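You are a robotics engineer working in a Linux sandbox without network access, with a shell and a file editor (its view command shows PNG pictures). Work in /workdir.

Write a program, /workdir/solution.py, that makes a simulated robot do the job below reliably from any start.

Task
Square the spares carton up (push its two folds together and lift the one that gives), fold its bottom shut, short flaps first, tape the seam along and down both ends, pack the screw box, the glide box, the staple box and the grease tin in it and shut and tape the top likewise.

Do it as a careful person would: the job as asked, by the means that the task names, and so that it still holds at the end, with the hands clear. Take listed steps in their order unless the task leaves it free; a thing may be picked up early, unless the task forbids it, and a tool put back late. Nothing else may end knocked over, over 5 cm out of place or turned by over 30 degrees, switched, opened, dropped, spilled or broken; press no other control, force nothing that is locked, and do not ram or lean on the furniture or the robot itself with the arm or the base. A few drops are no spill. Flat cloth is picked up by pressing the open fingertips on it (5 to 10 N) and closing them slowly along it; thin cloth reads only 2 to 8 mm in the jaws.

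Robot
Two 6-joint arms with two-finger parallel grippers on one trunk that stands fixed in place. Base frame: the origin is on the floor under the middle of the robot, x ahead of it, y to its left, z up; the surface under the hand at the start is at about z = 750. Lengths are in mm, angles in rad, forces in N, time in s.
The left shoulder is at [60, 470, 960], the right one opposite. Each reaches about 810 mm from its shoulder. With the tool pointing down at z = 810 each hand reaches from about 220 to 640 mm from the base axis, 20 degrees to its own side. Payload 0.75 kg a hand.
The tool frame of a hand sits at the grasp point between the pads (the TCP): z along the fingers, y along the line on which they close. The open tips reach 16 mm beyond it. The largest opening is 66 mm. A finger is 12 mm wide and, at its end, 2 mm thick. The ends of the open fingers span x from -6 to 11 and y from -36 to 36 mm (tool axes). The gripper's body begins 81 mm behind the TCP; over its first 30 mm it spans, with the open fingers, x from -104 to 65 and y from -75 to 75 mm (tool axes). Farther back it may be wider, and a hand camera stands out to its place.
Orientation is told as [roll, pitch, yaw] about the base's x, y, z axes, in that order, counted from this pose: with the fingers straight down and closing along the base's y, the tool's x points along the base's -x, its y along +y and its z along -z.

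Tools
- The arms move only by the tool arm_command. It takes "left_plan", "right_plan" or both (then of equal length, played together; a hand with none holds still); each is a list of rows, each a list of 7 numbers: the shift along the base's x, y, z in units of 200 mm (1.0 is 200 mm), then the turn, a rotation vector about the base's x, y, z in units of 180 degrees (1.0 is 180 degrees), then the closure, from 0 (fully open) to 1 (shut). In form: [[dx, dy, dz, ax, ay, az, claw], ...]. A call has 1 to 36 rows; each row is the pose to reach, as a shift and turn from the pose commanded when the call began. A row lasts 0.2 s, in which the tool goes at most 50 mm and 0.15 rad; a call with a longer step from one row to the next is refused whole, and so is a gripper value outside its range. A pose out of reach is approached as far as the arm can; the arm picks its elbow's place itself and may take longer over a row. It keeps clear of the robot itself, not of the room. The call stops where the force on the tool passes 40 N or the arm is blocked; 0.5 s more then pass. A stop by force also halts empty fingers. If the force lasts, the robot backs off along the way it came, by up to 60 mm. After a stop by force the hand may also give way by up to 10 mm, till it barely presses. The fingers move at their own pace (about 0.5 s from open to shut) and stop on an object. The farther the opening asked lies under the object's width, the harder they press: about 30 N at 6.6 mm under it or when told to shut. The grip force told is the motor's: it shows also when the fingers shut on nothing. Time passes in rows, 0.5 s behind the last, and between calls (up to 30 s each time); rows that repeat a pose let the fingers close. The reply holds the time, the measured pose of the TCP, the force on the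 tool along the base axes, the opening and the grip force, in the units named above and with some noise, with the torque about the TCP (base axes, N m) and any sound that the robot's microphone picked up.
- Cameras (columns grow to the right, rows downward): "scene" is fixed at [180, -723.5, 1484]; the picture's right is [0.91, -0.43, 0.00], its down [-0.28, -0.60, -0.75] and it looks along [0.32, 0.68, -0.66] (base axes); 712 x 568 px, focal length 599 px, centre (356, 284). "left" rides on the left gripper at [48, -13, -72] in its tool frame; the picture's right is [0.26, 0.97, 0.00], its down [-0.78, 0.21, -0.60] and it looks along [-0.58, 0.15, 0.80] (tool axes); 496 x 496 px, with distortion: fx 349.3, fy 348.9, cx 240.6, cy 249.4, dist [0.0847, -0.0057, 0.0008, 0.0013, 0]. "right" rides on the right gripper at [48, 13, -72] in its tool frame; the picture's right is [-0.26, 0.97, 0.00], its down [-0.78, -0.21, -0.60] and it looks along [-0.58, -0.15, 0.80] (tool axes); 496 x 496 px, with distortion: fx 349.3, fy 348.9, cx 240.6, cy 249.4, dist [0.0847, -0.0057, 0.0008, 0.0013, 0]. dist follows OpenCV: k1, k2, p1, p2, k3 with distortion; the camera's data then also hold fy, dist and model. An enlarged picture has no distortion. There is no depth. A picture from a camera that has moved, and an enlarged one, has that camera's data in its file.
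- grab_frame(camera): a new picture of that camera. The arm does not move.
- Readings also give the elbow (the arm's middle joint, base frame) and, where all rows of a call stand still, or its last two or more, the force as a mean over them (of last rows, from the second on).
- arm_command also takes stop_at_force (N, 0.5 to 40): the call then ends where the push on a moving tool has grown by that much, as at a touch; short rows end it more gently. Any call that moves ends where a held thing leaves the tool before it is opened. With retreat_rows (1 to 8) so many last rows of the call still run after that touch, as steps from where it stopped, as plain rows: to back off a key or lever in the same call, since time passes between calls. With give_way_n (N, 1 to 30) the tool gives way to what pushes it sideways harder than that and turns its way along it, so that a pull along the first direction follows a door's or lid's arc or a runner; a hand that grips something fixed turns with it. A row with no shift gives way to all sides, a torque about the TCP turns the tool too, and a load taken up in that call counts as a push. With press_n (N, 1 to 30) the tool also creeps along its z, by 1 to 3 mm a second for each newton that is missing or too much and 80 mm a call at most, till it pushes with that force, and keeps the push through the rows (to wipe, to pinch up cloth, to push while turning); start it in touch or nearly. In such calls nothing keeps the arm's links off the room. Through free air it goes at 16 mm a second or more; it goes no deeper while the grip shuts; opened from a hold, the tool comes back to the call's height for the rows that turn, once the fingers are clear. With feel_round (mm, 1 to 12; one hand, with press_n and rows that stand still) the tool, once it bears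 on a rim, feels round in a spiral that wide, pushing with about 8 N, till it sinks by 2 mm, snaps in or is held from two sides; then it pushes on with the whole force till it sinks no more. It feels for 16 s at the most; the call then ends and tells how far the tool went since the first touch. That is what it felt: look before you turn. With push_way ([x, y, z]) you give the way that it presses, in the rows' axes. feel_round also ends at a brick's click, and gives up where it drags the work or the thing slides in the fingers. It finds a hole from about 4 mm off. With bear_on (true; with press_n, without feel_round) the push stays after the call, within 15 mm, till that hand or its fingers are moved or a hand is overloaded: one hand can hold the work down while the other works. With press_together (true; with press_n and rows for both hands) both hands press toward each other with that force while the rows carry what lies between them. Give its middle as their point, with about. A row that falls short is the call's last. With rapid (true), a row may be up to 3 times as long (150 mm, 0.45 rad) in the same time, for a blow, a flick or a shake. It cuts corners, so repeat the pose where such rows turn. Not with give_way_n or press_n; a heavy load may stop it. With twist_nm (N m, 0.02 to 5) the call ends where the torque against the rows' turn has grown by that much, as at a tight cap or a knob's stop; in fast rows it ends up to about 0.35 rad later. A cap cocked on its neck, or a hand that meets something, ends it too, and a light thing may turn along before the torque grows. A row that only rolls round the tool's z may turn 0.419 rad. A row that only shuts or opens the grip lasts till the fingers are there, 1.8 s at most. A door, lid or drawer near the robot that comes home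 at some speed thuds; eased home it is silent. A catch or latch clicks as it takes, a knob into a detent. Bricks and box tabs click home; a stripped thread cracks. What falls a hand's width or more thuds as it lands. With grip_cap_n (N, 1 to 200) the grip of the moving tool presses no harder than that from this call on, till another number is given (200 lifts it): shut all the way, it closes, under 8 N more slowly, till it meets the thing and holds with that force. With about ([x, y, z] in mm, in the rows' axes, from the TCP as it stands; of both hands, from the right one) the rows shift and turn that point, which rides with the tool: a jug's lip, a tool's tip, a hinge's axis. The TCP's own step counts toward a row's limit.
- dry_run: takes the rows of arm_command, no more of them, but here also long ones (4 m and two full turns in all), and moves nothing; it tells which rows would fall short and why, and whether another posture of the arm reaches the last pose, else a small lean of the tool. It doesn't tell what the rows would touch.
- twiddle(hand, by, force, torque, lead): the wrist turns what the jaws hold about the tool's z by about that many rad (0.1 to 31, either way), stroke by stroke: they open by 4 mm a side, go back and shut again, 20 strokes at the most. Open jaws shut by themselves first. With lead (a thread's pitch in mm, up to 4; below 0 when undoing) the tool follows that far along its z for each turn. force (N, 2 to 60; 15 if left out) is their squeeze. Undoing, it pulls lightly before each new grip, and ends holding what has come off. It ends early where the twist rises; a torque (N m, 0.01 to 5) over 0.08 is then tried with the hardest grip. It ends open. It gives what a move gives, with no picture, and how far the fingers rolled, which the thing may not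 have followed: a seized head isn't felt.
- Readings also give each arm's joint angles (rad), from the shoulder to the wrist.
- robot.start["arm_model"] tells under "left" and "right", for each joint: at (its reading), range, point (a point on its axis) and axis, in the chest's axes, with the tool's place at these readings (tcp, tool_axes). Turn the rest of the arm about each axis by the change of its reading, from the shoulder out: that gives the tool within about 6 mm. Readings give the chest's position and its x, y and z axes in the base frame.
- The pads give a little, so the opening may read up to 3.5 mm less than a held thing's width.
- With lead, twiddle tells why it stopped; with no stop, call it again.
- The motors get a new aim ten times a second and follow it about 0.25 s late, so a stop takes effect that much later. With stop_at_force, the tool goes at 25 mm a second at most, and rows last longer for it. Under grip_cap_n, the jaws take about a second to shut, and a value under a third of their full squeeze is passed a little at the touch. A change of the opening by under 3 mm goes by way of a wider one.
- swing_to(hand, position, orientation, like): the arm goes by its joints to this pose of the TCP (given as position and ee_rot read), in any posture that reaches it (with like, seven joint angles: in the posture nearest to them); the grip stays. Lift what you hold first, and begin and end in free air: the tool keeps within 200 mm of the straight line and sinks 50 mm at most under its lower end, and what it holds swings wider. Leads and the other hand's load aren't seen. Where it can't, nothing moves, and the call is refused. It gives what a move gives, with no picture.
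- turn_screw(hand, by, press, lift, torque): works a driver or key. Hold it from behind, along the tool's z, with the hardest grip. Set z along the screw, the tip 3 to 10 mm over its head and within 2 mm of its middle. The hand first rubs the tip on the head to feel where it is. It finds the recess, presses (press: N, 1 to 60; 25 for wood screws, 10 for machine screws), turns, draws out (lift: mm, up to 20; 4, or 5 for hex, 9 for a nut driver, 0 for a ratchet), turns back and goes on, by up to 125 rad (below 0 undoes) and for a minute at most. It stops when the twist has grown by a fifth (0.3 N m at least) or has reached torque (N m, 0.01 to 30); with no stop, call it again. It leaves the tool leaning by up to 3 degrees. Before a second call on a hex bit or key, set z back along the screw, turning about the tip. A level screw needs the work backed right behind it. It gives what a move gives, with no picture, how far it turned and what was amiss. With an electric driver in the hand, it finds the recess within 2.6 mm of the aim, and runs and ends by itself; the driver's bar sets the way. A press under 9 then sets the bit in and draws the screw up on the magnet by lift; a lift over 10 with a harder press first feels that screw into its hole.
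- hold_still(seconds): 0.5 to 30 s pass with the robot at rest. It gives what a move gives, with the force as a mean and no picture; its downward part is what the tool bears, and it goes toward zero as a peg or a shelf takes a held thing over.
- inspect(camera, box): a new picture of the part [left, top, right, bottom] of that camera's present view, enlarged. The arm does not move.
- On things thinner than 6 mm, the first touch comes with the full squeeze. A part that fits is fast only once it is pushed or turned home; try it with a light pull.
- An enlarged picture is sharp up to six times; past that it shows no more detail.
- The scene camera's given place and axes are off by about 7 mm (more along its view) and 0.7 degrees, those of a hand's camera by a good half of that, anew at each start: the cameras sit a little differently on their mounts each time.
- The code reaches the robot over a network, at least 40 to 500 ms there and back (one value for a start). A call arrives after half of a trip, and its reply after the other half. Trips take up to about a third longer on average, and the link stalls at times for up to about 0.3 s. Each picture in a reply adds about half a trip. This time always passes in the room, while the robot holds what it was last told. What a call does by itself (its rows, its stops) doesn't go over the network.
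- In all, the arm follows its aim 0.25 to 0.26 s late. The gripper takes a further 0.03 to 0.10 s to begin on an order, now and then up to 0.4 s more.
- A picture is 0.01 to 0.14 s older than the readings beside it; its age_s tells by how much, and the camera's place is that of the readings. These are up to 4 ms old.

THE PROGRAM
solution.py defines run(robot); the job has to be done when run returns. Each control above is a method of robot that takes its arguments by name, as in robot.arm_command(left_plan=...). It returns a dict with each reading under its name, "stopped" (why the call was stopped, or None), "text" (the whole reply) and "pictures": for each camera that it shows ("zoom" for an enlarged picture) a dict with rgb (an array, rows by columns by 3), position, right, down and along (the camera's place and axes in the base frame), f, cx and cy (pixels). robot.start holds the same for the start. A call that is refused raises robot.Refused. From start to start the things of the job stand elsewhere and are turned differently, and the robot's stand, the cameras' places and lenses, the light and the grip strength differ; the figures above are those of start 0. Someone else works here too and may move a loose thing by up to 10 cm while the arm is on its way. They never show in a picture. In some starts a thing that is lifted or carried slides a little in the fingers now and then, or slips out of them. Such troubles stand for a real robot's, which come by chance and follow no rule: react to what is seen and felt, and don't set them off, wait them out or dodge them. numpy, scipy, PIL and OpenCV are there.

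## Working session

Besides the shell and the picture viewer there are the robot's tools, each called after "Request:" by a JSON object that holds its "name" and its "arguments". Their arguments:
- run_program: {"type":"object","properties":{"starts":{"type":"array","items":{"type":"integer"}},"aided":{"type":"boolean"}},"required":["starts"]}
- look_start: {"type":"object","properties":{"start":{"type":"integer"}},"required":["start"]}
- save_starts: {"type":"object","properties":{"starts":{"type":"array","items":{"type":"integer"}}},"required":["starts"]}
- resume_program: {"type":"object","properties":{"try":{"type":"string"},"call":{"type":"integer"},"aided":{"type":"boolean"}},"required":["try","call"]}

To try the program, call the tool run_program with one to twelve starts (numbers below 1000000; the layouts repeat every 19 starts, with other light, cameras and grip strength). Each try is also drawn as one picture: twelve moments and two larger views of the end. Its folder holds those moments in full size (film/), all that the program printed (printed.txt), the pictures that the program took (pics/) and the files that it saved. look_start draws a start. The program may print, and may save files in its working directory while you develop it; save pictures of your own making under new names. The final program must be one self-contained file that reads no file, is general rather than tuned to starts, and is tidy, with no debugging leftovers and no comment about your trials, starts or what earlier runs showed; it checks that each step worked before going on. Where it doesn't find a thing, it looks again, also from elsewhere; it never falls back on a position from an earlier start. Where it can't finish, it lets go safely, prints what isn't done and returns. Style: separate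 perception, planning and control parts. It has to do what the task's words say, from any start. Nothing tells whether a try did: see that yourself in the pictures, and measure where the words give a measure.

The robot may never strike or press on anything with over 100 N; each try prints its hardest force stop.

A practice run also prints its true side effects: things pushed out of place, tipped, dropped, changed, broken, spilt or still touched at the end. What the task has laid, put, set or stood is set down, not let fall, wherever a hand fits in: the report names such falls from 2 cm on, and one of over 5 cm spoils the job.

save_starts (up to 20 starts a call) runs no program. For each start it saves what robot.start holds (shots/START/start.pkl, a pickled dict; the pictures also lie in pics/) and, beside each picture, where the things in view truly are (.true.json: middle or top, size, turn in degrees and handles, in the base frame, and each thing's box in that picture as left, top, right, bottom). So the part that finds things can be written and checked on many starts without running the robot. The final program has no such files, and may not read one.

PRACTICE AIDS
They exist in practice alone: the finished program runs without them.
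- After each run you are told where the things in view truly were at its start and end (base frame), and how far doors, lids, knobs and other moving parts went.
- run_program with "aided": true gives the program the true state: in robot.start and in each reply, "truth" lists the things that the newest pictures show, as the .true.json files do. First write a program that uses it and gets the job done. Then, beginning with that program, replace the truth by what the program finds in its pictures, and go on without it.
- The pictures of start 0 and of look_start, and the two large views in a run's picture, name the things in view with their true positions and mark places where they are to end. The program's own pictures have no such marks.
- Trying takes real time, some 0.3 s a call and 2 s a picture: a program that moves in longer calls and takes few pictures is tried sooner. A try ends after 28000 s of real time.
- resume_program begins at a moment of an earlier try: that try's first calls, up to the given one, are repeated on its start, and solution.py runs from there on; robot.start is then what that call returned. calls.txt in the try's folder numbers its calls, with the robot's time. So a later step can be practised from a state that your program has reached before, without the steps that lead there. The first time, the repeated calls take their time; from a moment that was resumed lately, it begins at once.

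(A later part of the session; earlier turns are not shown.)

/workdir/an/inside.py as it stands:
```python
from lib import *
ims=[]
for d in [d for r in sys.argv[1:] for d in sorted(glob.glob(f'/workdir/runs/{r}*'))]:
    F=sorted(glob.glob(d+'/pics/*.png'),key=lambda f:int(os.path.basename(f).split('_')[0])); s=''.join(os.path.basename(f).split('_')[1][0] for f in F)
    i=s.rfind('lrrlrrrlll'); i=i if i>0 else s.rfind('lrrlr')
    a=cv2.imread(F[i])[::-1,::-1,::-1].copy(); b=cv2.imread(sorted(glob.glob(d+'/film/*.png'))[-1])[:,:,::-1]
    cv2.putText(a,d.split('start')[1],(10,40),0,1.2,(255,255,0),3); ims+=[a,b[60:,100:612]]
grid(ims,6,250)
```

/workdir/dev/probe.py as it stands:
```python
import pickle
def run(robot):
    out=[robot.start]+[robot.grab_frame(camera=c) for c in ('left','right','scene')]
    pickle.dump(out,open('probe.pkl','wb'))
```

Request:
{"name": "run_program", "arguments": {"starts": [145,146,147,148,149,150,151,152,153,154,155,156]}}

```text
start 145: the program ran to its end; ended at 1131 s after 571 calls; force stops 0; side effects: none; picture: runs/107_start145/film.png
truly, at the start (base frame, mm): spares carton middle [385.0, -47.0, 752.0], turned -100.0 degrees; screw box middle [371.0, 320.0, 772.0], turned 0.0 degrees; spares carton inside top [344.0, -39.0, 828.0], turned -100.0 degrees; glide box middle [463.0, 423.0, 783.0], turned 0.0 degrees; staple box middle [463.0, 321.0, 769.0], turned 0.0 degrees; grease tin middle [371.0, 424.0, 776.0], turned 0.0 degrees; spares carton left wall middle [391.0, -12.0, 758.0], turned to 2.0 degrees (shut 90.0, open 0.0); spares carton left bottom flap middle [310.0, 2.0, 758.0], turned to 0.0 degrees (shut 90.0, open 0.0); spares carton front bottom flap middle [300.0, -32.0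, 752.0], turned to 0.0 degrees (shut 90.0, open 0.0); spares carton left top flap middle [472.0, -27.0, 758.0], turned to 0.0 degrees (shut 90.0, open 0.0); spares carton front top flap middle [470.0, -62.0, 752.0], turned to 0.0 degrees (shut 90.0, open 0.0); spares carton back wall middle [358.0, -194.0, 761.0], turned to 178.0 degrees (shut 90.0, open 0.0); spares carton back bottom flap middle [273.0, -179.0, 761.0], turned to 0.0 degrees (shut 90.0, open 0.0); picking tray middle [416.0, 371.0, 758.0], turned 0.0 degrees; spares carton back top flap middle [443.0, -210.0, 761.0], turned to 0.0 degrees (shut 90.0, open 0.0); spares carton right wall middle [352.0, -229.0, 754.0], turned to 2.0 degrees (shut 90.0, open 0.0)
truly, at the end (base frame, mm): spares carton middle [402.0, -101.0, 800.0], turned -54.0 degrees; spares carton right top flap middle [384.0, -209.0, 844.0], turned to 90.3 degrees (shut 90.0, open 0.0); spares carton front top flap middle [371.0, -123.0, 848.0], turned to 90.3 degrees (shut 90.0, open 0.0)
truly, parts that move: spares carton left wall turns from 90 (shut) to 0 (open) degrees: 2 at the start, 2 to 135 on the way, 87.4 at the end; spares carton left bottom flap turns from 90 (shut) to 0 (open) degrees: 0 at the start, 0 to 155.5 on the way, 89.7 at the end; spares carton front bottom flap turns from 90 (shut) to 0 (open) degrees: 0 at the start, 0 to 90.3 on the way, 90 at the end; spares carton left top flap turns from 90 (shut) to 0 (open) degrees: 0 at the start, 0 to 92 on the way, 90 at the end; spares carton front top flap turns from 90 (shut) to 0 (open) degrees: 0 at the start, -40 to 90.3 on the way, 90.3 at the end; spares carton back wall turns from 90 (shut) to 0 (open) degrees: 178 at the start, 45 to 178 on the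 way, 92.6 at the end; spares carton back bottom flap turns from 90 (shut) to 0 (open) degrees: 0 at the start, 0 to 90.3 on the way, 90 at the end; spares carton back top flap turns from 90 (shut) to 0 (open) degrees: 0 at the start, -41.8 to 90.3 on the way, 90.1 at the end
The carton is packed, shut and taped.

start 146: the program ran to its end; ended at 1231 s after 598 calls; force stops 0; side effects: none; picture: runs/107_start146/film.png
truly, at the start (base frame, mm): spares carton middle [434.0, -67.0, 752.0], turned -83.0 degrees; screw box middle [504.0, 346.0, 771.0], turned 114.0 degrees; spares carton inside top [392.0, -72.0, 828.0], turned -83.0 degrees; glide box middle [372.0, 388.0, 781.0], turned 114.0 degrees; staple box middle [465.0, 429.0, 768.0], turned 114.0 degrees; grease tin middle [409.0, 304.0, 774.0], turned 114.0 degrees; spares carton left bottom flap middle [348.0, -43.0, 758.0], turned to 0.0 degrees (shut 90.0, open 0.0); spares carton front bottom flap middle [348.0, -78.0, 752.0], turned to 0.0 degrees (shut 90.0, open 0.0); spares carton left wall middle [429.0, -32.0, 758.0], turned to 2.0 degrees (shut 90.0, open 0.0); spares carton back bottom flap middle [367.0, -227.0, 761.0], turned to 0.0 degrees (shut 90.0, open 0.0); picking tray middle [438.0, 367.0, 757.0], turned 114.0 degrees; spares carton right bottom flap middle [375.0, -261.0, 754.0], turned to -0.0 degrees (shut 90.0, open 0.0); spares carton back wall middle [453.0, -216.0, 761.0], turned to 178.0 degrees (shut 90.0, open 0.0); spares carton left top flap middle [511.0, -22.0, 758.0], turned to 0.0 degrees (shut 90.0, open 0.0); spares carton front top flap middle [520.0, -56.0, 752.0], turned to 0.0 degrees (shut 90.0, open 0.0); spares carton right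 wall middle [457.0, -251.0, 754.0], turned to 2.0 degrees (shut 90.0, open 0.0)
truly, at the end (base frame, mm): spares carton middle [451.0, -101.0, 800.0], turned -55.0 degrees; spares carton right top flap middle [432.0, -209.0, 843.0], turned to 92.3 degrees (shut 90.0, open 0.0); spares carton back top flap middle [361.0, -173.0, 848.0], turned to 90.1 degrees (shut 90.0, open 0.0); spares carton front top flap middle [420.0, -123.0, 848.0], turned to 90.3 degrees (shut 90.0, open 0.0)
truly, parts that move: spares carton left bottom flap turns from 90 (shut) to 0 (open) degrees: 0 at the start, 0 to 161.1 on the way, 89.7 at the end; spares carton front bottom flap turns from 90 (shut) to 0 (open) degrees: 0 at the start, 0 to 90.3 on the way, 90 at the end; spares carton left wall turns from 90 (shut) to 0 (open) degrees: 2 at the start, 2 to 135 on the way, 87.5 at the end; spares carton back bottom flap turns from 90 (shut) to 0 (open) degrees: 0 at the start, 0 to 90.3 on the way, 90 at the end; spares carton right bottom flap turns from 90 (shut) to 0 (open) degrees: -0 at the start, -0 to 158.4 on the way, 89.7 at the end; spares carton back wall turns from 90 (shut) to 0 (open) degrees: 178 at the start, 45 to 178 on the way, 92.5 at the end; spares carton left top flap turns from 90 (shut) to 0 (open) degrees: 0 at the start, 0 to 92.1 on the way, 90 at the end; spares carton front top flap turns from 90 (shut) to 0 (open) degrees: 0 at the start, -42.2 to 90.3 on the way, 90.3 at the end
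Trouble on try 1 to square the carton up: the fold has not given
The carton is packed, shut and taped.

start 147: the program ran to its end; ended at 1094 s after 563 calls; force stops 0; side effects: none; picture: runs/107_start147/film.png
truly, at the start (base frame, mm): spares carton middle [329.0, 0.0, 752.0], turned -90.0 degrees; screw box middle [259.0, 306.0, 771.0], turned 5.0 degrees; spares carton inside top [287.0, 0.0, 828.0], turned -90.0 degrees; glide box middle [341.0, 418.0, 781.0], turned 5.0 degrees; staple box middle [350.0, 316.0, 768.0], turned 5.0 degrees; grease tin middle [250.0, 410.0, 774.0], turned 5.0 degrees; spares carton left wall middle [329.0, 35.0, 758.0], turned to 2.0 degrees (shut 90.0, open 0.0); spares carton left bottom flap middle [247.0, 35.0, 758.0], turned to 0.0 degrees (shut 90.0, open 0.0); spares carton front bottom flap middle [243.0, 0.0, 752.0], turned to 0.0 degrees (shut 90.0, open 0.0); spares carton left top flap middle [412.0, 35.0, 758.0], turned to 0.0 degrees (shut 90.0, open 0.0); spares carton front top flap middle [416.0, 0.0, 752.0], turned to 0.0 degrees (shut 90.0, open 0.0); spares carton back wall middle [330.0, -150.0, 761.0], turned to 178.0 degrees (shut 90.0, open 0.0); spares carton back bottom flap middle [243.0, -150.0, 761.0], turned to 0.0 degrees (shut 90.0, open 0.0); spares carton back top flap middle [416.0, -150.0, 761.0], turned to 0.0 degrees (shut 90.0, open 0.0); screw middle [536.0, 124.0, 821.0], turned -90.0 degrees; spares carton right wall middle [330.0, -185.0, 754.0], turned to 2.0 degrees (shut 90.0, open 0.0)
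truly, at the end (base frame, mm): spares carton middle [386.0, -99.0, 800.0], turned -53.0 degrees; carton leaflet middle [670.0, -110.0, 963.0], turned -90.0 degrees; spares carton front top flap middle [355.0, -122.0, 848.0], turned to 90.3 degrees (shut 90.0, open 0.0)
truly, parts that move: spares carton left wall turns from 90 (shut) to 0 (open) degrees: 2 at the start, 2 to 135 on the way, 87.9 at the end; spares carton left bottom flap turns from 90 (shut) to 0 (open) degrees: 0 at the start, 0 to 156 on the way, 89.7 at the end; spares carton front bottom flap turns from 90 (shut) to 0 (open) degrees: 0 at the start, 0 to 90.3 on the way, 90 at the end; spares carton left top flap turns from 90 (shut) to 0 (open) degrees: 0 at the start, 0 to 92 on the way, 90 at the end; spares carton front top flap turns from 90 (shut) to 0 (open) degrees: 0 at the start, -45 to 90.3 on the way, 90.3 at the end; spares carton back wall turns from 90 (shut) to 0 (open) degrees: 178 at the start, 45 to 178 on the way, 92.1 at the end; spares carton back bottom flap turns from 90 (shut) to 0 (open) degrees: 0 at the start, 0 to 90.3 on the way, 90 at the end; spares carton back top flap turns from 90 (shut) to 0 (open) degrees: 0 at the start, -41.4 to 90.3 on the way, 90.1 at the end
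The carton is packed, shut and taped.

start 148: the program ran to its end; ended at 1125 s after 578 calls; force stops 0; side effects: none; picture: runs/107_start148/film.png
truly, at the start (base frame, mm): spares carton middle [362.0, -162.0, 752.0], turned -89.0 degrees; screw box middle [354.0, 271.0, 771.0], turned -167.0 degrees; spares carton inside top [320.0, -164.0, 828.0], turned -89.0 degrees; glide box middle [288.0, 149.0, 781.0], turned -167.0 degrees; staple box middle [265.0, 248.0, 768.0], turned -167.0 degrees; grease tin middle [378.0, 170.0, 774.0], turned -167.0 degrees; spares carton left wall middle [361.0, -127.0, 758.0], turned to 2.0 degrees (shut 90.0, open 0.0); spares carton back wall middle [366.0, -312.0, 761.0], turned to 178.0 degrees (shut 90.0, open 0.0); spares carton front top flap middle [448.0, -160.0, 752.0], turned to 0.0 degrees (shut 90.0, open 0.0); spares carton left top flap middle [443.0, -125.0, 758.0], turned to 0.0 degrees (shut 90.0, open 0.0); spares carton front bottom flap middle [276.0, -165.0, 752.0], turned to 0.0 degrees (shut 90.0, open 0.0); spares carton left bottom flap middle [278.0, -129.0, 758.0], turned to 0.0 degrees (shut 90.0, open 0.0); spares carton back top flap middle [452.0, -310.0, 761.0], turned to 0.0 degrees (shut 90.0, open 0.0); spares carton back bottom flap middle [279.0, -315.0, 761.0], turned to 0.0 degrees (shut 90.0, open 0.0); spares carton right wall middle [367.0, -348.0, 754.0], turned to 2.0 degrees (shut 90.0, open 0.0); spares carton right top flap middle [449.0, -345.0, 754.0], turned to -0.0 degrees (shut 90.0, open 0.0)
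truly, at the end (base frame, mm): spares carton middle [381.0, -100.0, 800.0], turned -53.0 degrees; carton leaflet middle [670.0, -260.0, 963.0], turned -90.0 degrees; spares carton right top flap middle [366.0, -209.0, 844.0], turned to 90.1 degrees (shut 90.0, open 0.0)
truly, parts that move: spares carton left wall turns from 90 (shut) to 0 (open) degrees: 2 at the start, 2 to 135 on the way, 87.4 at the end; spares carton back wall turns from 90 (shut) to 0 (open) degrees: 178 at the start, 45 to 178 on the way, 92.6 at the end; spares carton front top flap turns from 90 (shut) to 0 (open) degrees: 0 at the start, -44.7 to 90.3 on the way, 90.3 at the end; spares carton left top flap turns from 90 (shut) to 0 (open) degrees: 0 at the start, 0 to 92 on the way, 90 at the end; spares carton front bottom flap turns from 90 (shut) to 0 (open) degrees: 0 at the start, 0 to 90.3 on the way, 90 at the end; spares carton left bottom flap turns from 90 (shut) to 0 (open) degrees: 0 at the start, 0 to 154.9 on the way, 89.7 at the end; spares carton back top flap turns from 90 (shut) to 0 (open) degrees: 0 at the start, -40.1 to 90.3 on the way, 90.1 at the end; spares carton back bottom flap turns from 90 (shut) to 0 (open) degrees: 0 at the start, 0 to 90.3 on the way, 90 at the end
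The carton is packed, shut and taped.

start 149: the program ran to its end; ended at 1128 s after 572 calls; force stops 0; side effects: none; picture: runs/107_start149/film.png
truly, at the start (base frame, mm): spares carton middle [421.0, -57.0, 752.0], turned -90.0 degrees; screw box middle [372.0, 225.0, 771.0], turned 2.0 degrees; spares carton inside top [379.0, -57.0, 828.0], turned -90.0 degrees; glide box middle [460.0, 333.0, 781.0], turned 2.0 degrees; staple box middle [464.0, 231.0, 768.0], turned 2.0 degrees; grease tin middle [368.0, 329.0, 774.0], turned 2.0 degrees; picking tray middle [416.0, 279.0, 757.0], turned 2.0 degrees; spares carton left bottom flap middle [338.0, -22.0, 758.0], turned to 0.0 degrees (shut 90.0, open 0.0); spares carton front bottom flap middle [335.0, -57.0, 752.0], turned to 0.0 degrees (shut 90.0, open 0.0); spares carton left wall middle [421.0, -22.0, 758.0], turned to 2.0 degrees (shut 90.0, open 0.0); spares carton back bottom flap middle [335.0, -207.0, 761.0], turned to 0.0 degrees (shut 90.0, open 0.0); spares carton right bottom flap middle [339.0, -242.0, 754.0], turned to -0.0 degrees (shut 90.0, open 0.0); spares carton back wall middle [421.0, -207.0, 761.0], turned to 178.0 degrees (shut 90.0, open 0.0); spares carton left top flap middle [503.0, -22.0, 758.0], turned to 0.0 degrees (shut 90.0, open 0.0); spares carton right wall middle [421.0, -242.0, 754.0], turned to 2.0 degrees (shut 90.0, open 0.0); spares carton front top flap middle [507.0, -57.0, 752.0], turned to 0.0 degrees (shut 90.0, open 0.0)
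truly, at the end (base frame, mm): spares carton middle [441.0, -101.0, 800.0], turned -55.0 degrees; spares carton right top flap middle [421.0, -210.0, 844.0], turned to 90.1 degrees (shut 90.0, open 0.0); spares carton back top flap middle [350.0, -174.0, 848.0], turned to 90.1 degrees (shut 90.0, open 0.0); spares carton front top flap middle [410.0, -124.0, 848.0], turned to 90.3 degrees (shut 90.0, open 0.0)
truly, parts that move: spares carton left bottom flap turns from 90 (shut) to 0 (open) degrees: 0 at the start, 0 to 154.4 on the way, 89.7 at the end; spares carton front bottom flap turns from 90 (shut) to 0 (open) degrees: 0 at the start, 0 to 90.3 on the way, 90 at the end; spares carton left wall turns from 90 (shut) to 0 (open) degrees: 2 at the start, 2 to 135 on the way, 87.4 at the end; spares carton back bottom flap turns from 90 (shut) to 0 (open) degrees: 0 at the start, 0 to 90.3 on the way, 90 at the end; spares carton right bottom flap turns from 90 (shut) to 0 (open) degrees: -0 at the start, -0 to 158.9 on the way, 89.7 at the end; spares carton back wall turns from 90 (shut) to 0 (open) degrees: 178 at the start, 45 to 178 on the way, 92.6 at the end; spares carton left top flap turns from 90 (shut) to 0 (open) degrees: 0 at the start, 0 to 92.1 on the way, 90 at the end; spares carton right wall turns from 90 (shut) to 0 (open) degrees: 2 at the start, 2 to 135 on the way, 87.4 at the end
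The carton is packed, shut and taped.

start 150: the program ran to its end; ended at 1376 s after 656 calls; force stops 0; side effects: none; picture: runs/107_start150/film.png
truly, at the start (base frame, mm): spares carton middle [379.0, -100.0, 752.0], turned -90.0 degrees; screw box middle [328.0, 226.0, 771.0], turned -90.0 degrees; spares carton inside top [337.0, -100.0, 828.0], turned -90.0 degrees; glide box middle [432.0, 134.0, 781.0], turned -90.0 degrees; staple box middle [330.0, 134.0, 768.0], turned -90.0 degrees; grease tin middle [432.0, 226.0, 774.0], turned -90.0 degrees; spares carton left bottom flap middle [297.0, -65.0, 758.0], turned to 0.0 degrees (shut 90.0, open 0.0); spares carton front bottom flap middle [293.0, -100.0, 752.0], turned to 0.0 degrees (shut 90.0, open 0.0); spares carton left wall middle [379.0, -65.0, 758.0], turned to 2.0 degrees (shut 90.0, open 0.0); picking tray middle [380.0, 180.0, 757.0], turned -90.0 degrees; spares carton back bottom flap middle [293.0, -250.0, 761.0], turned to 0.0 degrees (shut 90.0, open 0.0); spares carton back wall middle [380.0, -250.0, 761.0], turned to 178.0 degrees (shut 90.0, open 0.0); spares carton left top flap middle [462.0, -65.0, 758.0], turned to 0.0 degrees (shut 90.0, open 0.0); spares carton front top flap middle [466.0, -100.0, 752.0], turned to 0.0 degrees (shut 90.0, open 0.0); spares carton back top flap middle [466.0, -250.0, 761.0], turned to 0.0 degrees (shut 90.0, open 0.0); cross-head screwdriver middle [616.0, 200.0, 764.0], turned -95.0 degrees
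truly, at the end (base frame, mm): spares carton middle [393.0, -104.0, 800.0], turned -54.0 degrees; spares carton front top flap middle [362.0, -126.0, 848.0], turned to 90.3 degrees (shut 90.0, open 0.0); spares carton back top flap middle [304.0, -177.0, 848.0], turned to 90.1 degrees (shut 90.0, open 0.0)
truly, parts that move: spares carton left bottom flap turns from 90 (shut) to 0 (open) degrees: 0 at the start, 0 to 160.6 on the way, 89.7 at the end; spares carton front bottom flap turns from 90 (shut) to 0 (open) degrees: 0 at the start, 0 to 90.4 on the way, 90 at the end; spares carton left wall turns from 90 (shut) to 0 (open) degrees: 2 at the start, 2 to 135 on the way, 87.5 at the end; spares carton back bottom flap turns from 90 (shut) to 0 (open) degrees: 0 at the start, 0 to 90.4 on the way, 90 at the end; spares carton back wall turns from 90 (shut) to 0 (open) degrees: 178 at the start, 45 to 178 on the way, 92.5 at the end; spares carton left top flap turns from 90 (shut) to 0 (open) degrees: 0 at the start, 0 to 92.1 on the way, 90 at the end; spares carton front top flap turns from 90 (shut) to 0 (open) degrees: 0 at the start, -43.6 to 90.3 on the way, 90.3 at the end; spares carton back top flap turns from 90 (shut) to 0 (open) degrees: 0 at the start, -39.6 to 90.3 on the way, 90.1 at the end
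Trouble on try 1 to square the carton up: the fold has not given
Trouble on try 2 to square the carton up: the fold has not given
Trouble on try 1 to tape the top: the tape gun does not sit in the hand as it should
The carton is packed, shut and taped.

start 151: the program ran to its end; ended at 1408 s after 573 calls; force stops 0; side effects: none; picture: runs/107_start151/film.png
truly, at the start (base frame, mm): spares carton middle [404.0, -136.0, 752.0], turned -107.0 degrees; screw box middle [449.0, 282.0, 771.0], turned 109.0 degrees; spares carton inside top [363.0, -124.0, 828.0], turned -107.0 degrees; glide box middle [321.0, 334.0, 781.0], turned 109.0 degrees; staple box middle [417.0, 368.0, 768.0], turned 110.0 degrees; grease tin middle [351.0, 247.0, 774.0], turned 109.0 degrees; spares carton left bottom flap middle [336.0, -78.0, 758.0], turned to 0.0 degrees (shut 90.0, open 0.0); spares carton front bottom flap middle [321.0, -110.0, 752.0], turned to 0.0 degrees (shut 90.0, open 0.0); spares carton left wall middle [414.0, -103.0, 758.0], turned to 2.0 degrees (shut 90.0, open 0.0); picking tray middle [385.0, 308.0, 757.0], turned 109.0 degrees; spares carton back bottom flap middle [276.0, -253.0, 761.0], turned to 0.0 degrees (shut 90.0, open 0.0); spares carton left top flap middle [493.0, -128.0, 758.0], turned to 0.0 degrees (shut 90.0, open 0.0); spares carton back wall middle [359.0, -279.0, 761.0], turned to 178.0 degrees (shut 90.0, open 0.0); spares carton front top flap middle [486.0, -162.0, 752.0], turned to 0.0 degrees (shut 90.0, open 0.0); spares carton right bottom flap middle [269.0, -288.0, 754.0], turned to -0.0 degrees (shut 90.0, open 0.0); spares carton right wall middle [348.0, -313.0, 754.0], turned to 2.0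 degrees (shut 90.0, open 0.0)
truly, at the end (base frame, mm): spares carton middle [420.0, -99.0, 800.0], turned -53.0 degrees; spares carton right top flap middle [404.0, -206.0, 843.0], turned to 92.3 degrees (shut 90.0, open 0.0); spares carton back top flap middle [331.0, -172.0, 848.0], turned to 90.0 degrees (shut 90.0, open 0.0); spares carton front top flap middle [390.0, -122.0, 848.0], turned to 90.3 degrees (shut 90.0, open 0.0)
truly, parts that move: spares carton left bottom flap turns from 90 (shut) to 0 (open) degrees: 0 at the start, 0 to 160.1 on the way, 89.7 at the end; spares carton front bottom flap turns from 90 (shut) to 0 (open) degrees: 0 at the start, 0 to 90.4 on the way, 90 at the end; spares carton left wall turns from 90 (shut) to 0 (open) degrees: 2 at the start, 2 to 135 on the way, 87.9 at the end; spares carton back bottom flap turns from 90 (shut) to 0 (open) degrees: 0 at the start, 0 to 90.3 on the way, 90 at the end; spares carton left top flap turns from 90 (shut) to 0 (open) degrees: 0 at the start, 0 to 92.1 on the way, 90 at the end; spares carton back wall turns from 90 (shut) to 0 (open) degrees: 178 at the start, 45 to 178 on the way, 92.1 at the end; spares carton front top flap turns from 90 (shut) to 0 (open) degrees: 0 at the start, -43.6 to 90.3 on the way, 90.3 at the end; spares carton right bottom flap turns from 90 (shut) to 0 (open) degrees: -0 at the start, -0 to 158.8 on the way, 89.7 at the end
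The carton is packed, shut and taped.

start 152: the program ran to its end; ended at 1243 s after 573 calls; force stops 0; side effects: none; picture: runs/107_start152/film.png
truly, at the start (base frame, mm): spares carton middle [442.0, -150.0, 752.0], turned -101.0 degrees; screw box middle [449.0, 157.0, 771.0], turned 64.0 degrees; spares carton inside top [401.0, -142.0, 828.0], turned -101.0 degrees; glide box middle [397.0, 285.0, 781.0], turned 64.0 degrees; staple box middle [488.0, 240.0, 768.0], turned 64.0 degrees; grease tin middle [356.0, 203.0, 774.0], turned 64.0 degrees; picking tray middle [423.0, 221.0, 757.0], turned 64.0 degrees; spares carton left bottom flap middle [368.0, -100.0, 758.0], turned to 0.0 degrees (shut 90.0, open 0.0); spares carton front bottom flap middle [357.0, -133.0, 752.0], turned to 0.0 degrees (shut 90.0, open 0.0); spares carton left wall middle [449.0, -115.0, 758.0], turned to 2.0 degrees (shut 90.0, open 0.0); spares carton back bottom flap middle [329.0, -280.0, 761.0], turned to 0.0 degrees (shut 90.0, open 0.0); spares carton right bottom flap middle [326.0, -316.0, 754.0], turned to -0.0 degrees (shut 90.0, open 0.0); spares carton back wall middle [413.0, -297.0, 761.0], turned to 178.0 degrees (shut 90.0, open 0.0); screw middle [636.0, -26.0, 821.0], turned -90.0 degrees; spares carton left top flap middle [530.0, -131.0, 758.0], turned to 0.0 degrees (shut 90.0, open 0.0); spares carton front top flap middle [527.0, -166.0, 752.0], turned to 0.0 degrees (shut 90.0, open 0.0)
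truly, at the end (base frame, mm): spares carton middle [444.0, -104.0, 800.0], turned -53.0 degrees; spares carton right top flap middle [427.0, -212.0, 844.0], turned to 90.2 degrees (shut 90.0, open 0.0); spares carton back top flap middle [354.0, -177.0, 848.0], turned to 90.0 degrees (shut 90.0, open 0.0); spares carton front top flap middle [413.0, -127.0, 848.0], turned to 90.3 degrees (shut 90.0, open 0.0)
truly, parts that move: spares carton left bottom flap turns from 90 (shut) to 0 (open) degrees: 0 at the start, 0 to 161.1 on the way, 89.7 at the end; spares carton front bottom flap turns from 90 (shut) to 0 (open) degrees: 0 at the start, 0 to 90.4 on the way, 90 at the end; spares carton left wall turns from 90 (shut) to 0 (open) degrees: 2 at the start, 2 to 135 on the way, 88 at the end; spares carton back bottom flap turns from 90 (shut) to 0 (open) degrees: 0 at the start, 0 to 90.4 on the way, 90 at the end; spares carton right bottom flap turns from 90 (shut) to 0 (open) degrees: -0 at the start, -0 to 158.6 on the way, 89.7 at the end; spares carton back wall turns from 90 (shut) to 0 (open) degrees: 178 at the start, 45 to 178 on the way, 92 at the end; spares carton left top flap turns from 90 (shut) to 0 (open) degrees: 0 at the start, 0 to 92.1 on the way, 90 at the end; spares carton front top flap turns from 90 (shut) to 0 (open) degrees: 0 at the start, -41.3 to 90.3 on the way, 90.3 at the end
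The carton is packed, shut and taped.

start 153: the program ran to its end; ended at 1194 s after 610 calls; force stops 0; side effects: none; picture: runs/107_start153/film.png
truly, at the start (base frame, mm): spares carton middle [430.0, -150.0, 752.0], turned -90.0 degrees; screw box middle [361.0, 214.0, 771.0], turned -26.0 degrees; spares carton inside top [387.0, -150.0, 828.0], turned -90.0 degrees; glide box middle [489.0, 268.0, 781.0], turned -26.0 degrees; staple box middle [445.0, 176.0, 768.0], turned -26.0 degrees; grease tin middle [406.0, 308.0, 774.0], turned -26.0 degrees; spares carton left bottom flap middle [347.0, -115.0, 758.0], turned to 0.0 degrees (shut 90.0, open 0.0); spares carton front bottom flap middle [343.0, -150.0, 752.0], turned to 0.0 degrees (shut 90.0, open 0.0); picking tray middle [425.0, 241.0, 757.0], turned -26.0 degrees; spares carton left wall middle [430.0, -115.0, 758.0], turned to 2.0 degrees (shut 90.0, open 0.0); spares carton back bottom flap middle [343.0, -300.0, 761.0], turned to 0.0 degrees (shut 90.0, open 0.0); spares carton left top flap middle [512.0, -115.0, 758.0], turned to 0.0 degrees (shut 90.0, open 0.0); spares carton back wall middle [430.0, -300.0, 761.0], turned to 178.0 degrees (shut 90.0, open 0.0); spares carton front top flap middle [516.0, -150.0, 752.0], turned to 0.0 degrees (shut 90.0, open 0.0); spares carton right bottom flap middle [347.0, -335.0, 754.0], turned to -0.0 degrees (shut 90.0, open 0.0); spares carton right wall middle [430.0, -335.0, 754.0], turned to 2.0 degrees (shut 90.0, open 0.0)
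truly, at the end (base frame, mm): spares carton middle [445.0, -101.0, 800.0], turned -53.0 degrees; spares carton right top flap middle [429.0, -208.0, 844.0], turned to 90.0 degrees (shut 90.0, open 0.0); spares carton back top flap middle [355.0, -173.0, 848.0], turned to 90.1 degrees (shut 90.0, open 0.0); spares carton front top flap middle [415.0, -124.0, 848.0], turned to 90.3 degrees (shut 90.0, open 0.0)
truly, parts that move: spares carton left bottom flap turns from 90 (shut) to 0 (open) degrees: 0 at the start, 0 to 159.5 on the way, 89.7 at the end; spares carton front bottom flap turns from 90 (shut) to 0 (open) degrees: 0 at the start, 0 to 90.3 on the way, 90 at the end; spares carton left wall turns from 90 (shut) to 0 (open) degrees: 2 at the start, 2 to 135 on the way, 88.7 at the end; spares carton back bottom flap turns from 90 (shut) to 0 (open) degrees: 0 at the start, 0 to 90.3 on the way, 90 at the end; spares carton left top flap turns from 90 (shut) to 0 (open) degrees: 0 at the start, 0 to 92.1 on the way, 90 at the end; spares carton back wall turns from 90 (shut) to 0 (open) degrees: 178 at the start, 45 to 178 on the way, 91.3 at the end; spares carton front top flap turns from 90 (shut) to 0 (open) degrees: 0 at the start, -40.4 to 90.3 on the way, 90.3 at the end; spares carton right bottom flap turns from 90 (shut) to 0 (open) degrees: -0 at the start, -0 to 159.1 on the way, 89.7 at the end
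Trouble on try 1 to pack the grease tin: stopped in row 4 (left hand): the held thing left the tool; the commanded pose is now the measured one
Trouble on try 2 to pack the grease tin: stopped in row 4 (left hand): the held thing left the tool; the commanded pose is now the measured one
The carton is packed, shut and taped.

start 154: the program ran to its end; ended at 1200 s after 571 calls; force stops 0; side effects: none; picture: runs/107_start154/film.png
truly, at the start (base frame, mm): spares carton middle [341.0, 27.0, 752.0], turned -91.0 degrees; screw box middle [327.0, 243.0, 771.0], turned -12.0 degrees; spares carton inside top [298.0, 28.0, 828.0], turned -91.0 degrees; glide box middle [438.0, 326.0, 781.0], turned -12.0 degrees; staple box middle [417.0, 226.0, 768.0], turned -12.0 degrees; grease tin middle [348.0, 345.0, 774.0], turned -12.0 degrees; spares carton front bottom flap middle [254.0, 29.0, 752.0], turned to 0.0 degrees (shut 90.0, open 0.0); spares carton left bottom flap middle [259.0, 64.0, 758.0], turned to 0.0 degrees (shut 90.0, open 0.0); spares carton back bottom flap middle [251.0, -121.0, 761.0], turned to 0.0 degrees (shut 90.0, open 0.0); spares carton left wall middle [341.0, 62.0, 758.0], turned to 2.0 degrees (shut 90.0, open 0.0); spares carton back wall middle [337.0, -123.0, 761.0], turned to 178.0 degrees (shut 90.0, open 0.0); spares carton right bottom flap middle [254.0, -156.0, 754.0], turned to -0.0 degrees (shut 90.0, open 0.0); spares carton right wall middle [337.0, -158.0, 754.0], turned to 2.0 degrees (shut 90.0, open 0.0); spares carton left top flap middle [424.0, 60.0, 758.0], turned to 0.0 degrees (shut 90.0, open 0.0); spares carton front top flap middle [427.0, 25.0, 752.0], turned to 0.0 degrees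 (shut 90.0, open 0.0); spares carton back top flap middle [424.0, -125.0, 761.0], turned to 0.0 degrees (shut 90.0, open 0.0)
truly, at the end (base frame, mm): spares carton middle [387.0, -104.0, 800.0], turned -54.0 degrees; spares carton right top flap middle [368.0, -211.0, 844.0], turned to 90.0 degrees (shut 90.0, open 0.0)
truly, parts that move: spares carton front bottom flap turns from 90 (shut) to 0 (open) degrees: 0 at the start, 0 to 90.3 on the way, 90 at the end; spares carton left bottom flap turns from 90 (shut) to 0 (open) degrees: 0 at the start, 0 to 157 on the way, 89.7 at the end; spares carton back bottom flap turns from 90 (shut) to 0 (open) degrees: 0 at the start, 0 to 90.3 on the way, 90 at the end; spares carton left wall turns from 90 (shut) to 0 (open) degrees: 2 at the start, 2 to 135 on the way, 88.2 at the end; spares carton back wall turns from 90 (shut) to 0 (open) degrees: 178 at the start, 45 to 178 on the way, 91.8 at the end; spares carton right bottom flap turns from 90 (shut) to 0 (open) degrees: -0 at the start, -0 to 159.8 on the way, 89.7 at the end; spares carton right wall turns from 90 (shut) to 0 (open) degrees: 2 at the start, 2 to 135 on the way, 88.2 at the end; spares carton left top flap turns from 90 (shut) to 0 (open) degrees: 0 at the start, 0 to 92.1 on the way, 90 at the end
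The carton is packed, shut and taped.

start 155: the program ran to its end; ended at 1156 s after 582 calls; force stops 0; side effects: none; picture: runs/107_start155/film.png
truly, at the start (base frame, mm): spares carton middle [350.0, -94.0, 752.0], turned -89.0 degrees; screw box middle [410.0, 369.0, 771.0], turned -161.0 degrees; spares carton inside top [308.0, -95.0, 828.0], turned -89.0 degrees; glide box middle [358.0, 240.0, 781.0], turned -161.0 degrees; staple box middle [324.0, 336.0, 768.0], turned -161.0 degrees; grease tin middle [445.0, 270.0, 774.0], turned -161.0 degrees; picking tray middle [384.0, 304.0, 757.0], turned -161.0 degrees; spares carton left bottom flap middle [267.0, -61.0, 758.0], turned to 0.0 degrees (shut 90.0, open 0.0); spares carton left wall middle [349.0, -59.0, 758.0], turned to 2.0 degrees (shut 90.0, open 0.0); spares carton front bottom flap middle [264.0, -96.0, 752.0], turned to 0.0 degrees (shut 90.0, open 0.0); spares carton left top flap middle [432.0, -57.0, 758.0], turned to 0.0 degrees (shut 90.0, open 0.0); cross-head screwdriver middle [616.0, 200.0, 764.0], turned -95.0 degrees; spares carton front top flap middle [436.0, -92.0, 752.0], turned to 0.0 degrees (shut 90.0, open 0.0); spares carton back bottom flap middle [268.0, -246.0, 761.0], turned to 0.0 degrees (shut 90.0, open 0.0); spares carton back wall middle [354.0, -244.0, 761.0], turned to 178.0 degrees (shut 90.0, open 0.0); spares carton back top flap middle [440.0, -242.0, 761.0], turned to 0.0 degrees (shut 90.0, open 0.0)
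truly, at the end (base frame, mm): spares carton middle [390.0, -100.0, 800.0], turned -55.0 degrees; spares carton right top flap middle [369.0, -208.0, 844.0], turned to 90.3 degrees (shut 90.0, open 0.0)
truly, parts that move: spares carton left bottom flap turns from 90 (shut) to 0 (open) degrees: 0 at the start, 0 to 160.7 on the way, 89.7 at the end; spares carton left wall turns from 90 (shut) to 0 (open) degrees: 2 at the start, 2 to 135 on the way, 87.4 at the end; spares carton front bottom flap turns from 90 (shut) to 0 (open) degrees: 0 at the start, 0 to 90.3 on the way, 90 at the end; spares carton left top flap turns from 90 (shut) to 0 (open) degrees: 0 at the start, 0 to 92.1 on the way, 90 at the end; spares carton front top flap turns from 90 (shut) to 0 (open) degrees: 0 at the start, -32.9 to 90.3 on the way, 90.3 at the end; spares carton back bottom flap turns from 90 (shut) to 0 (open) degrees: 0 at the start, 0 to 90.3 on the way, 90 at the end; spares carton back wall turns from 90 (shut) to 0 (open) degrees: 178 at the start, 45 to 178 on the way, 92.6 at the end; spares carton back top flap turns from 90 (shut) to 0 (open) degrees: 0 at the start, -39.9 to 90.3 on the way, 90.1 at the end
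The carton is packed, shut and taped.

start 156: the program ran to its end; ended at 1118 s after 576 calls; force stops 0; side effects: none; picture: runs/107_start156/film.png
truly, at the start (base frame, mm): spares carton middle [407.0, -150.0, 752.0], turned -100.0 degrees; screw box middle [355.0, 193.0, 771.0], turned -11.0 degrees; spares carton inside top [365.0, -143.0, 828.0], turned -100.0 degrees; glide box middle [465.0, 278.0, 781.0], turned -11.0 degrees; staple box middle [446.0, 178.0, 768.0], turned -11.0 degrees; grease tin middle [375.0, 296.0, 774.0], turned -11.0 degrees; spares carton left bottom flap middle [332.0, -101.0, 758.0], turned to 0.0 degrees (shut 90.0, open 0.0); spares carton front bottom flap middle [322.0, -135.0, 752.0], turned to 0.0 degrees (shut 90.0, open 0.0); spares carton left wall middle [413.0, -116.0, 758.0], turned to 2.0 degrees (shut 90.0, open 0.0); spares carton back bottom flap middle [295.0, -282.0, 761.0], turned to 0.0 degrees (shut 90.0, open 0.0); spares carton left top flap middle [494.0, -131.0, 758.0], turned to 0.0 degrees (shut 90.0, open 0.0); spares carton front top flap middle [492.0, -166.0, 752.0], turned to 0.0 degrees (shut 90.0, open 0.0); spares carton back wall middle [379.0, -298.0, 761.0], turned to 178.0 degrees (shut 90.0, open 0.0); spares carton right wall middle [373.0, -332.0, 754.0], turned to 2.0 degrees (shut 90.0, open 0.0); spares carton back top flap middle [464.0, -313.0, 761.0], turned to 0.0 degrees (shut 90.0, open 0.0); spares carton right top flap middle [454.0, -347.0, 754.0], turned to -0.0 degrees (shut 90.0, open 0.0)
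truly, at the end (base frame, mm): spares carton middle [424.0, -100.0, 800.0], turned -53.0 degrees; spares carton right top flap middle [408.0, -207.0, 844.0], turned to 90.1 degrees (shut 90.0, open 0.0); spares carton back top flap middle [334.0, -173.0, 848.0], turned to 90.1 degrees (shut 90.0, open 0.0); spares carton front top flap middle [394.0, -123.0, 848.0], turned to 90.3 degrees (shut 90.0, open 0.0)
truly, parts that move: spares carton left bottom flap turns from 90 (shut) to 0 (open) degrees: 0 at the start, 0 to 158.9 on the way, 89.7 at the end; spares carton front bottom flap turns from 90 (shut) to 0 (open) degrees: 0 at the start, 0 to 90.4 on the way, 90 at the end; spares carton left wall turns from 90 (shut) to 0 (open) degrees: 2 at the start, 2 to 135 on the way, 88.3 at the end; spares carton back bottom flap turns from 90 (shut) to 0 (open) degrees: 0 at the start, 0 to 90.4 on the way, 90 at the end; spares carton left top flap turns from 90 (shut) to 0 (open) degrees: 0 at the start, 0 to 92.1 on the way, 90 at the end; spares carton front top flap turns from 90 (shut) to 0 (open) degrees: 0 at the start, -33.1 to 90.3 on the way, 90.3 at the end; spares carton back wall turns from 90 (shut) to 0 (open) degrees: 178 at the start, 45 to 178 on the way, 91.7 at the end; spares carton right wall turns from 90 (shut) to 0 (open) degrees: 2 at the start, 2 to 135 on the way, 88.3 at the end
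The carton is packed, shut and taped.
```

```bash
cd /workdir; cmp <(cat src/*.py) solution.py && echo same; sed -n 34,84p runs/107_start150/calls.txt | awk '{printf "%s:%s%s ",$1,$2,substr($4,1,1)}'; echo; sed -n 34,62p runs/107_start146/calls.txt | awk '{printf "%s:%s%s ",$1,$2,substr($4,1,1)}'; echo; ./py an/final.py 107 && cp view/a.png view/final107.png && ./py an/inside.py 107 && cp view/a.png view/inside107.png
```

```text
same
34:91.6a 35:92.9a 36:94.6a 37:95.7a 38:96.8a 39:97.8a 40:99.2a 41:100.5a 42:101.4a 43:102.3a 44:103.2a 45:104.1a 46:105.3a 47:107.2a 48:109.5a 49:111.2a 50:113.1a 51:114.8a 52:119.3a 53:123.6a 54:128.1a 55:128.4g 56:128.7g 57:135.3a 58:136.4a 59:138.1a 60:139.2a 61:140.2a 62:141.3a 63:142.5a 64:143.8a 65:144.7a 66:145.6a 67:146.5a 68:147.3a 69:148.7a 70:150.6a 71:152.3a 72:154.0a 73:156.3a 74:158.0a 75:162.9a 76:167.6a 77:172.2a 78:172.3g 79:172.6g 80:179.0a 81:180.1a 82:181.8a 83:182.9a 84:183.9a 
34:89.3a 35:90.6a 36:92.3a 37:93.3a 38:94.4a 39:95.5a 40:96.7a 41:98.0a 42:99.0a 43:99.9a 44:100.8a 45:101.7a 46:102.9a 47:104.8a 48:107.9a 49:109.6a 50:112.7a 51:114.8a 52:117.1a 53:118.7a 54:123.6a 55:127.7a 56:132.5a 57:132.6g 58:132.8g 59:140.8a 60:142.1a 61:143.8a 62:144.8a 
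107_start145 ['[1. 1. 1.]', '[1. 1. 1.]']
107_start146 ['[1. 1. 1.]', '[1. 1. 1.]']
107_start147 ['[1. 1. 1.]', '[1. 1. 1.]']
107_start148 ['[1. 1. 1.]', '[1. 1. 1.]']
107_start149 ['[1. 1. 1.]', '[1. 1. 1.]']
107_start150 ['[1. 1. 1.]', '[1. 1. 1.]']
107_start151 ['[1. 1. 1.]', '[1. 1. 1.]']
107_start152 ['[1. 1. 1.]', '[1. 1. 1.]']
107_start153 ['[1. 1. 1.]', '[1. 1. 1.]']
107_start154 ['[1. 1. 1.]', '[1. 1. 1.]']
107_start155 ['[1. 1. 1.]', '[1. 1. 1.]']
107_start156 ['[1. 1. 1.]', '[1. 1. 1.]']
```

View /workdir/view/final107.png

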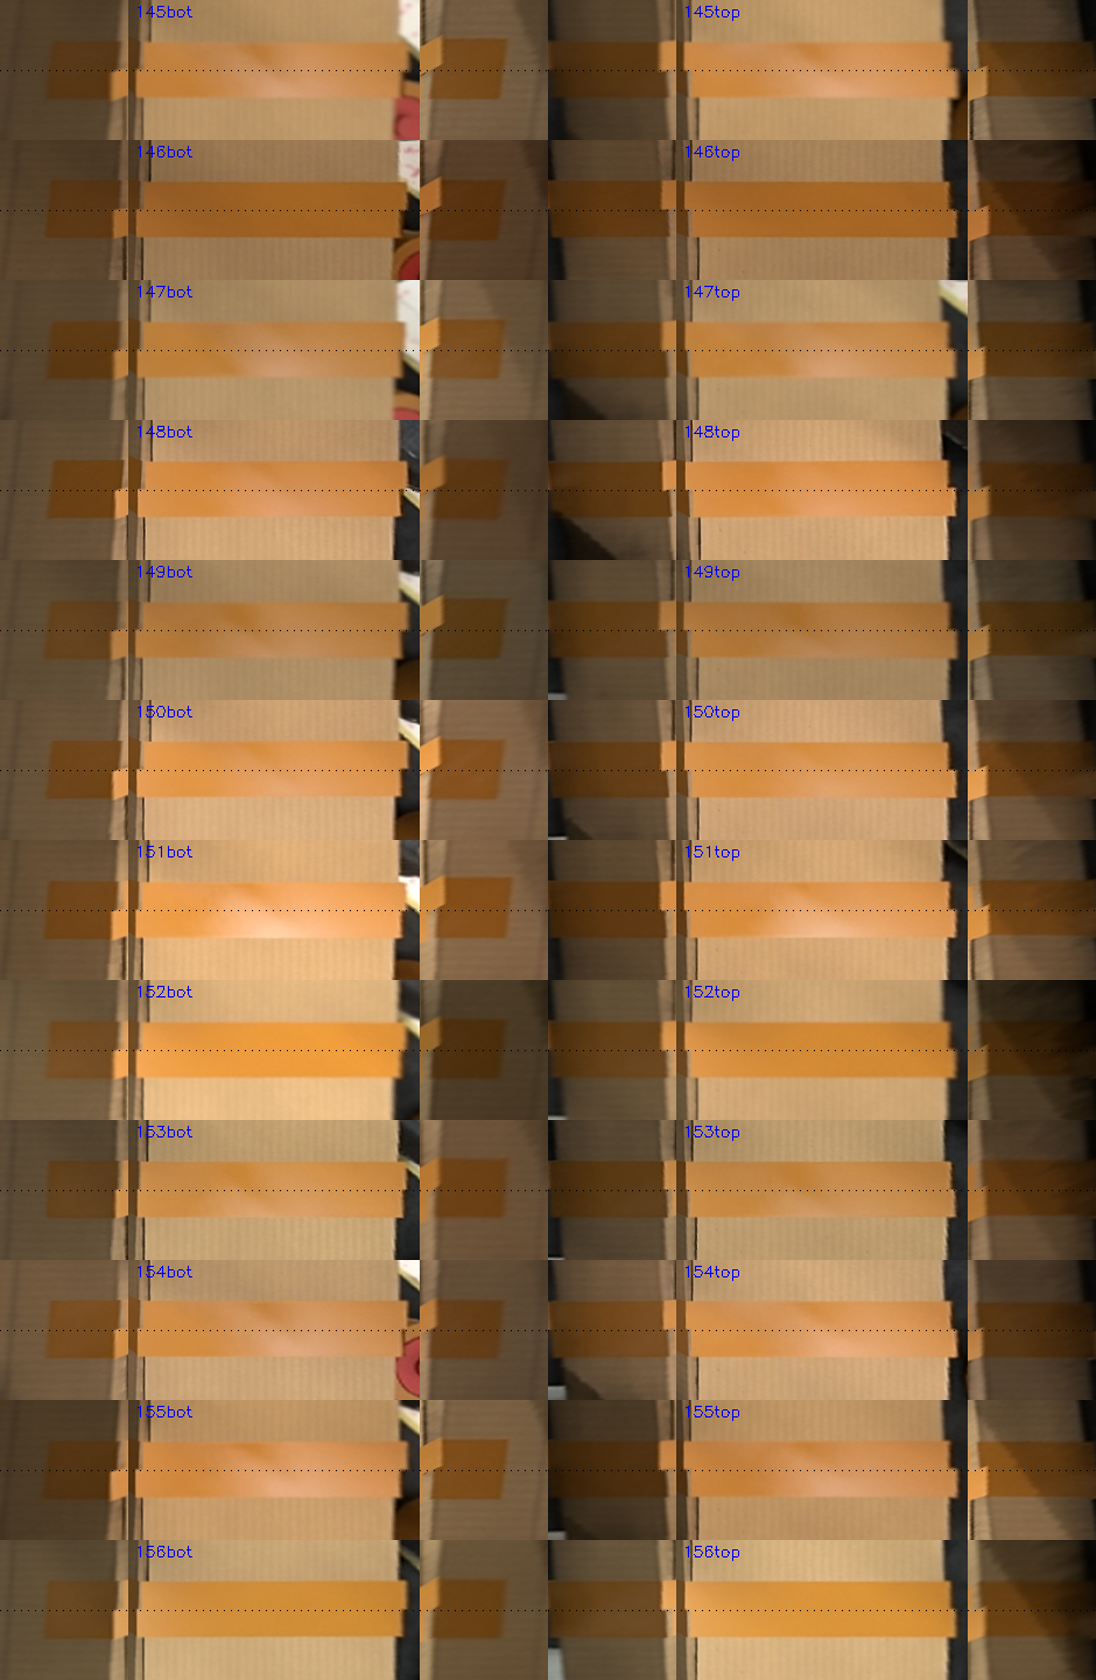

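View /workdir/view/inside107.png

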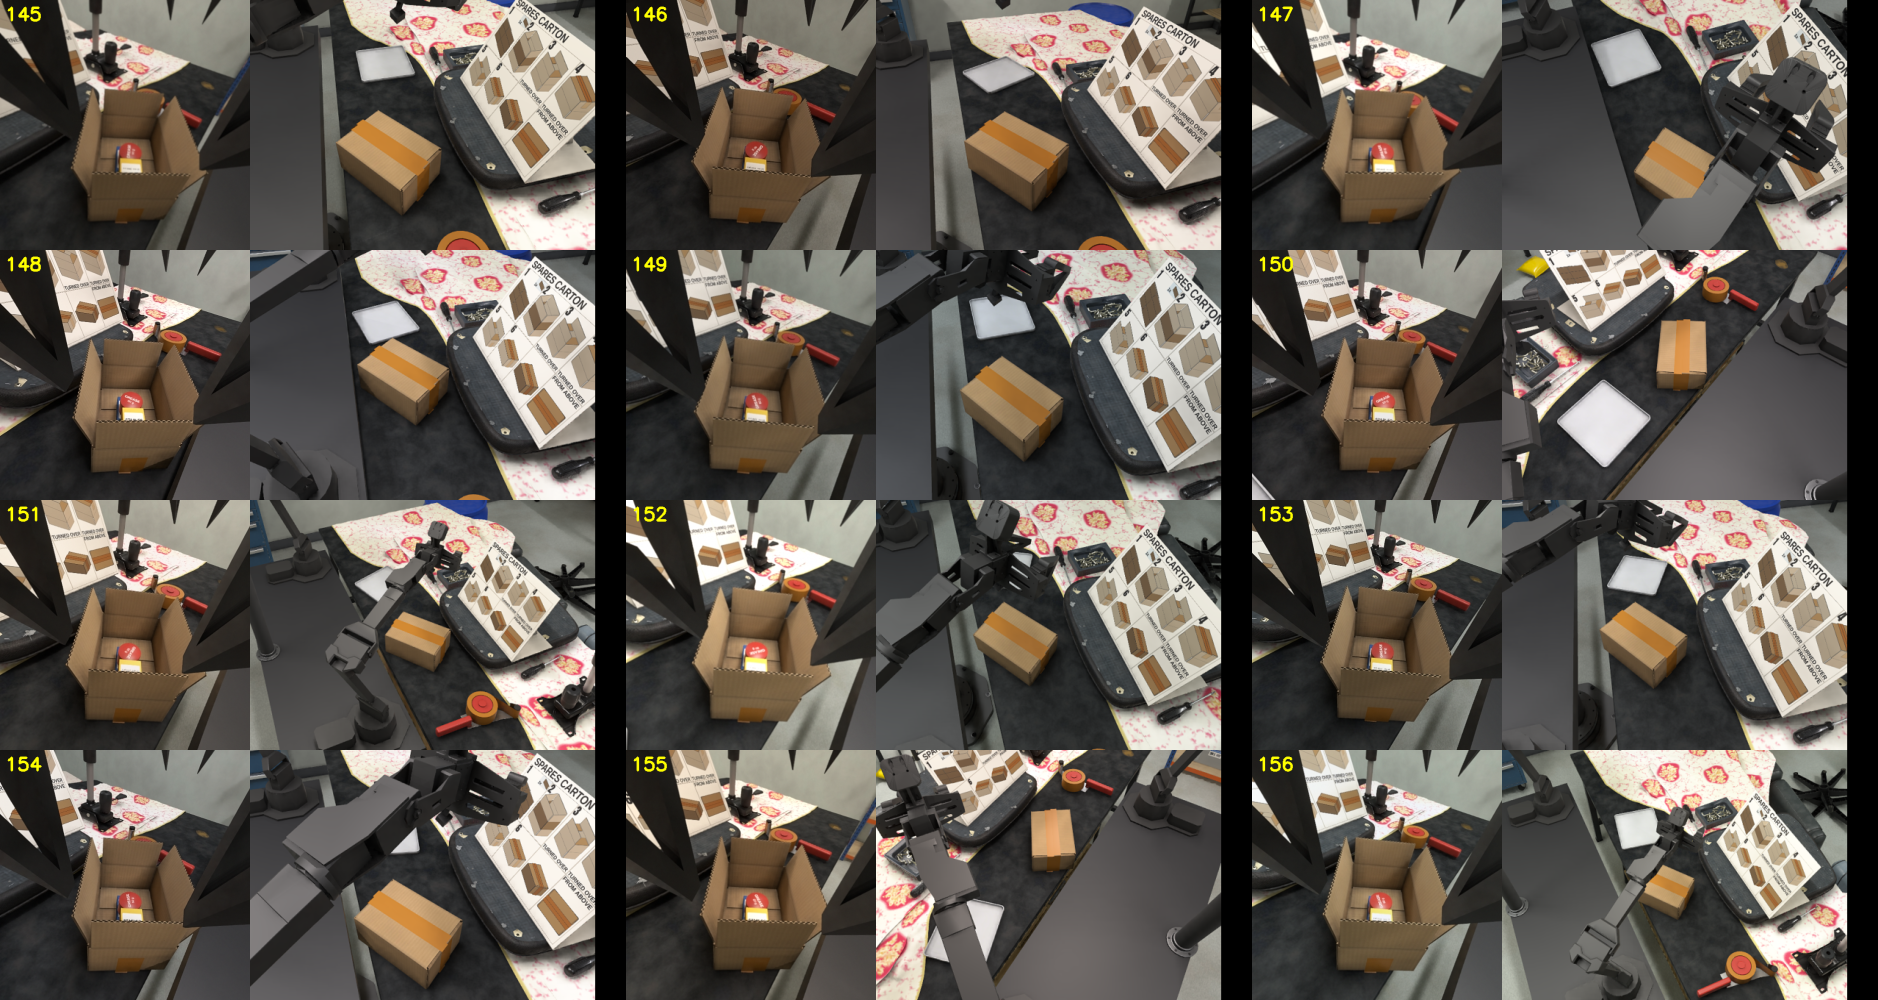

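```bash
cd /workdir; cp dev/probe.py solution.py
```

```text
(no output)
```

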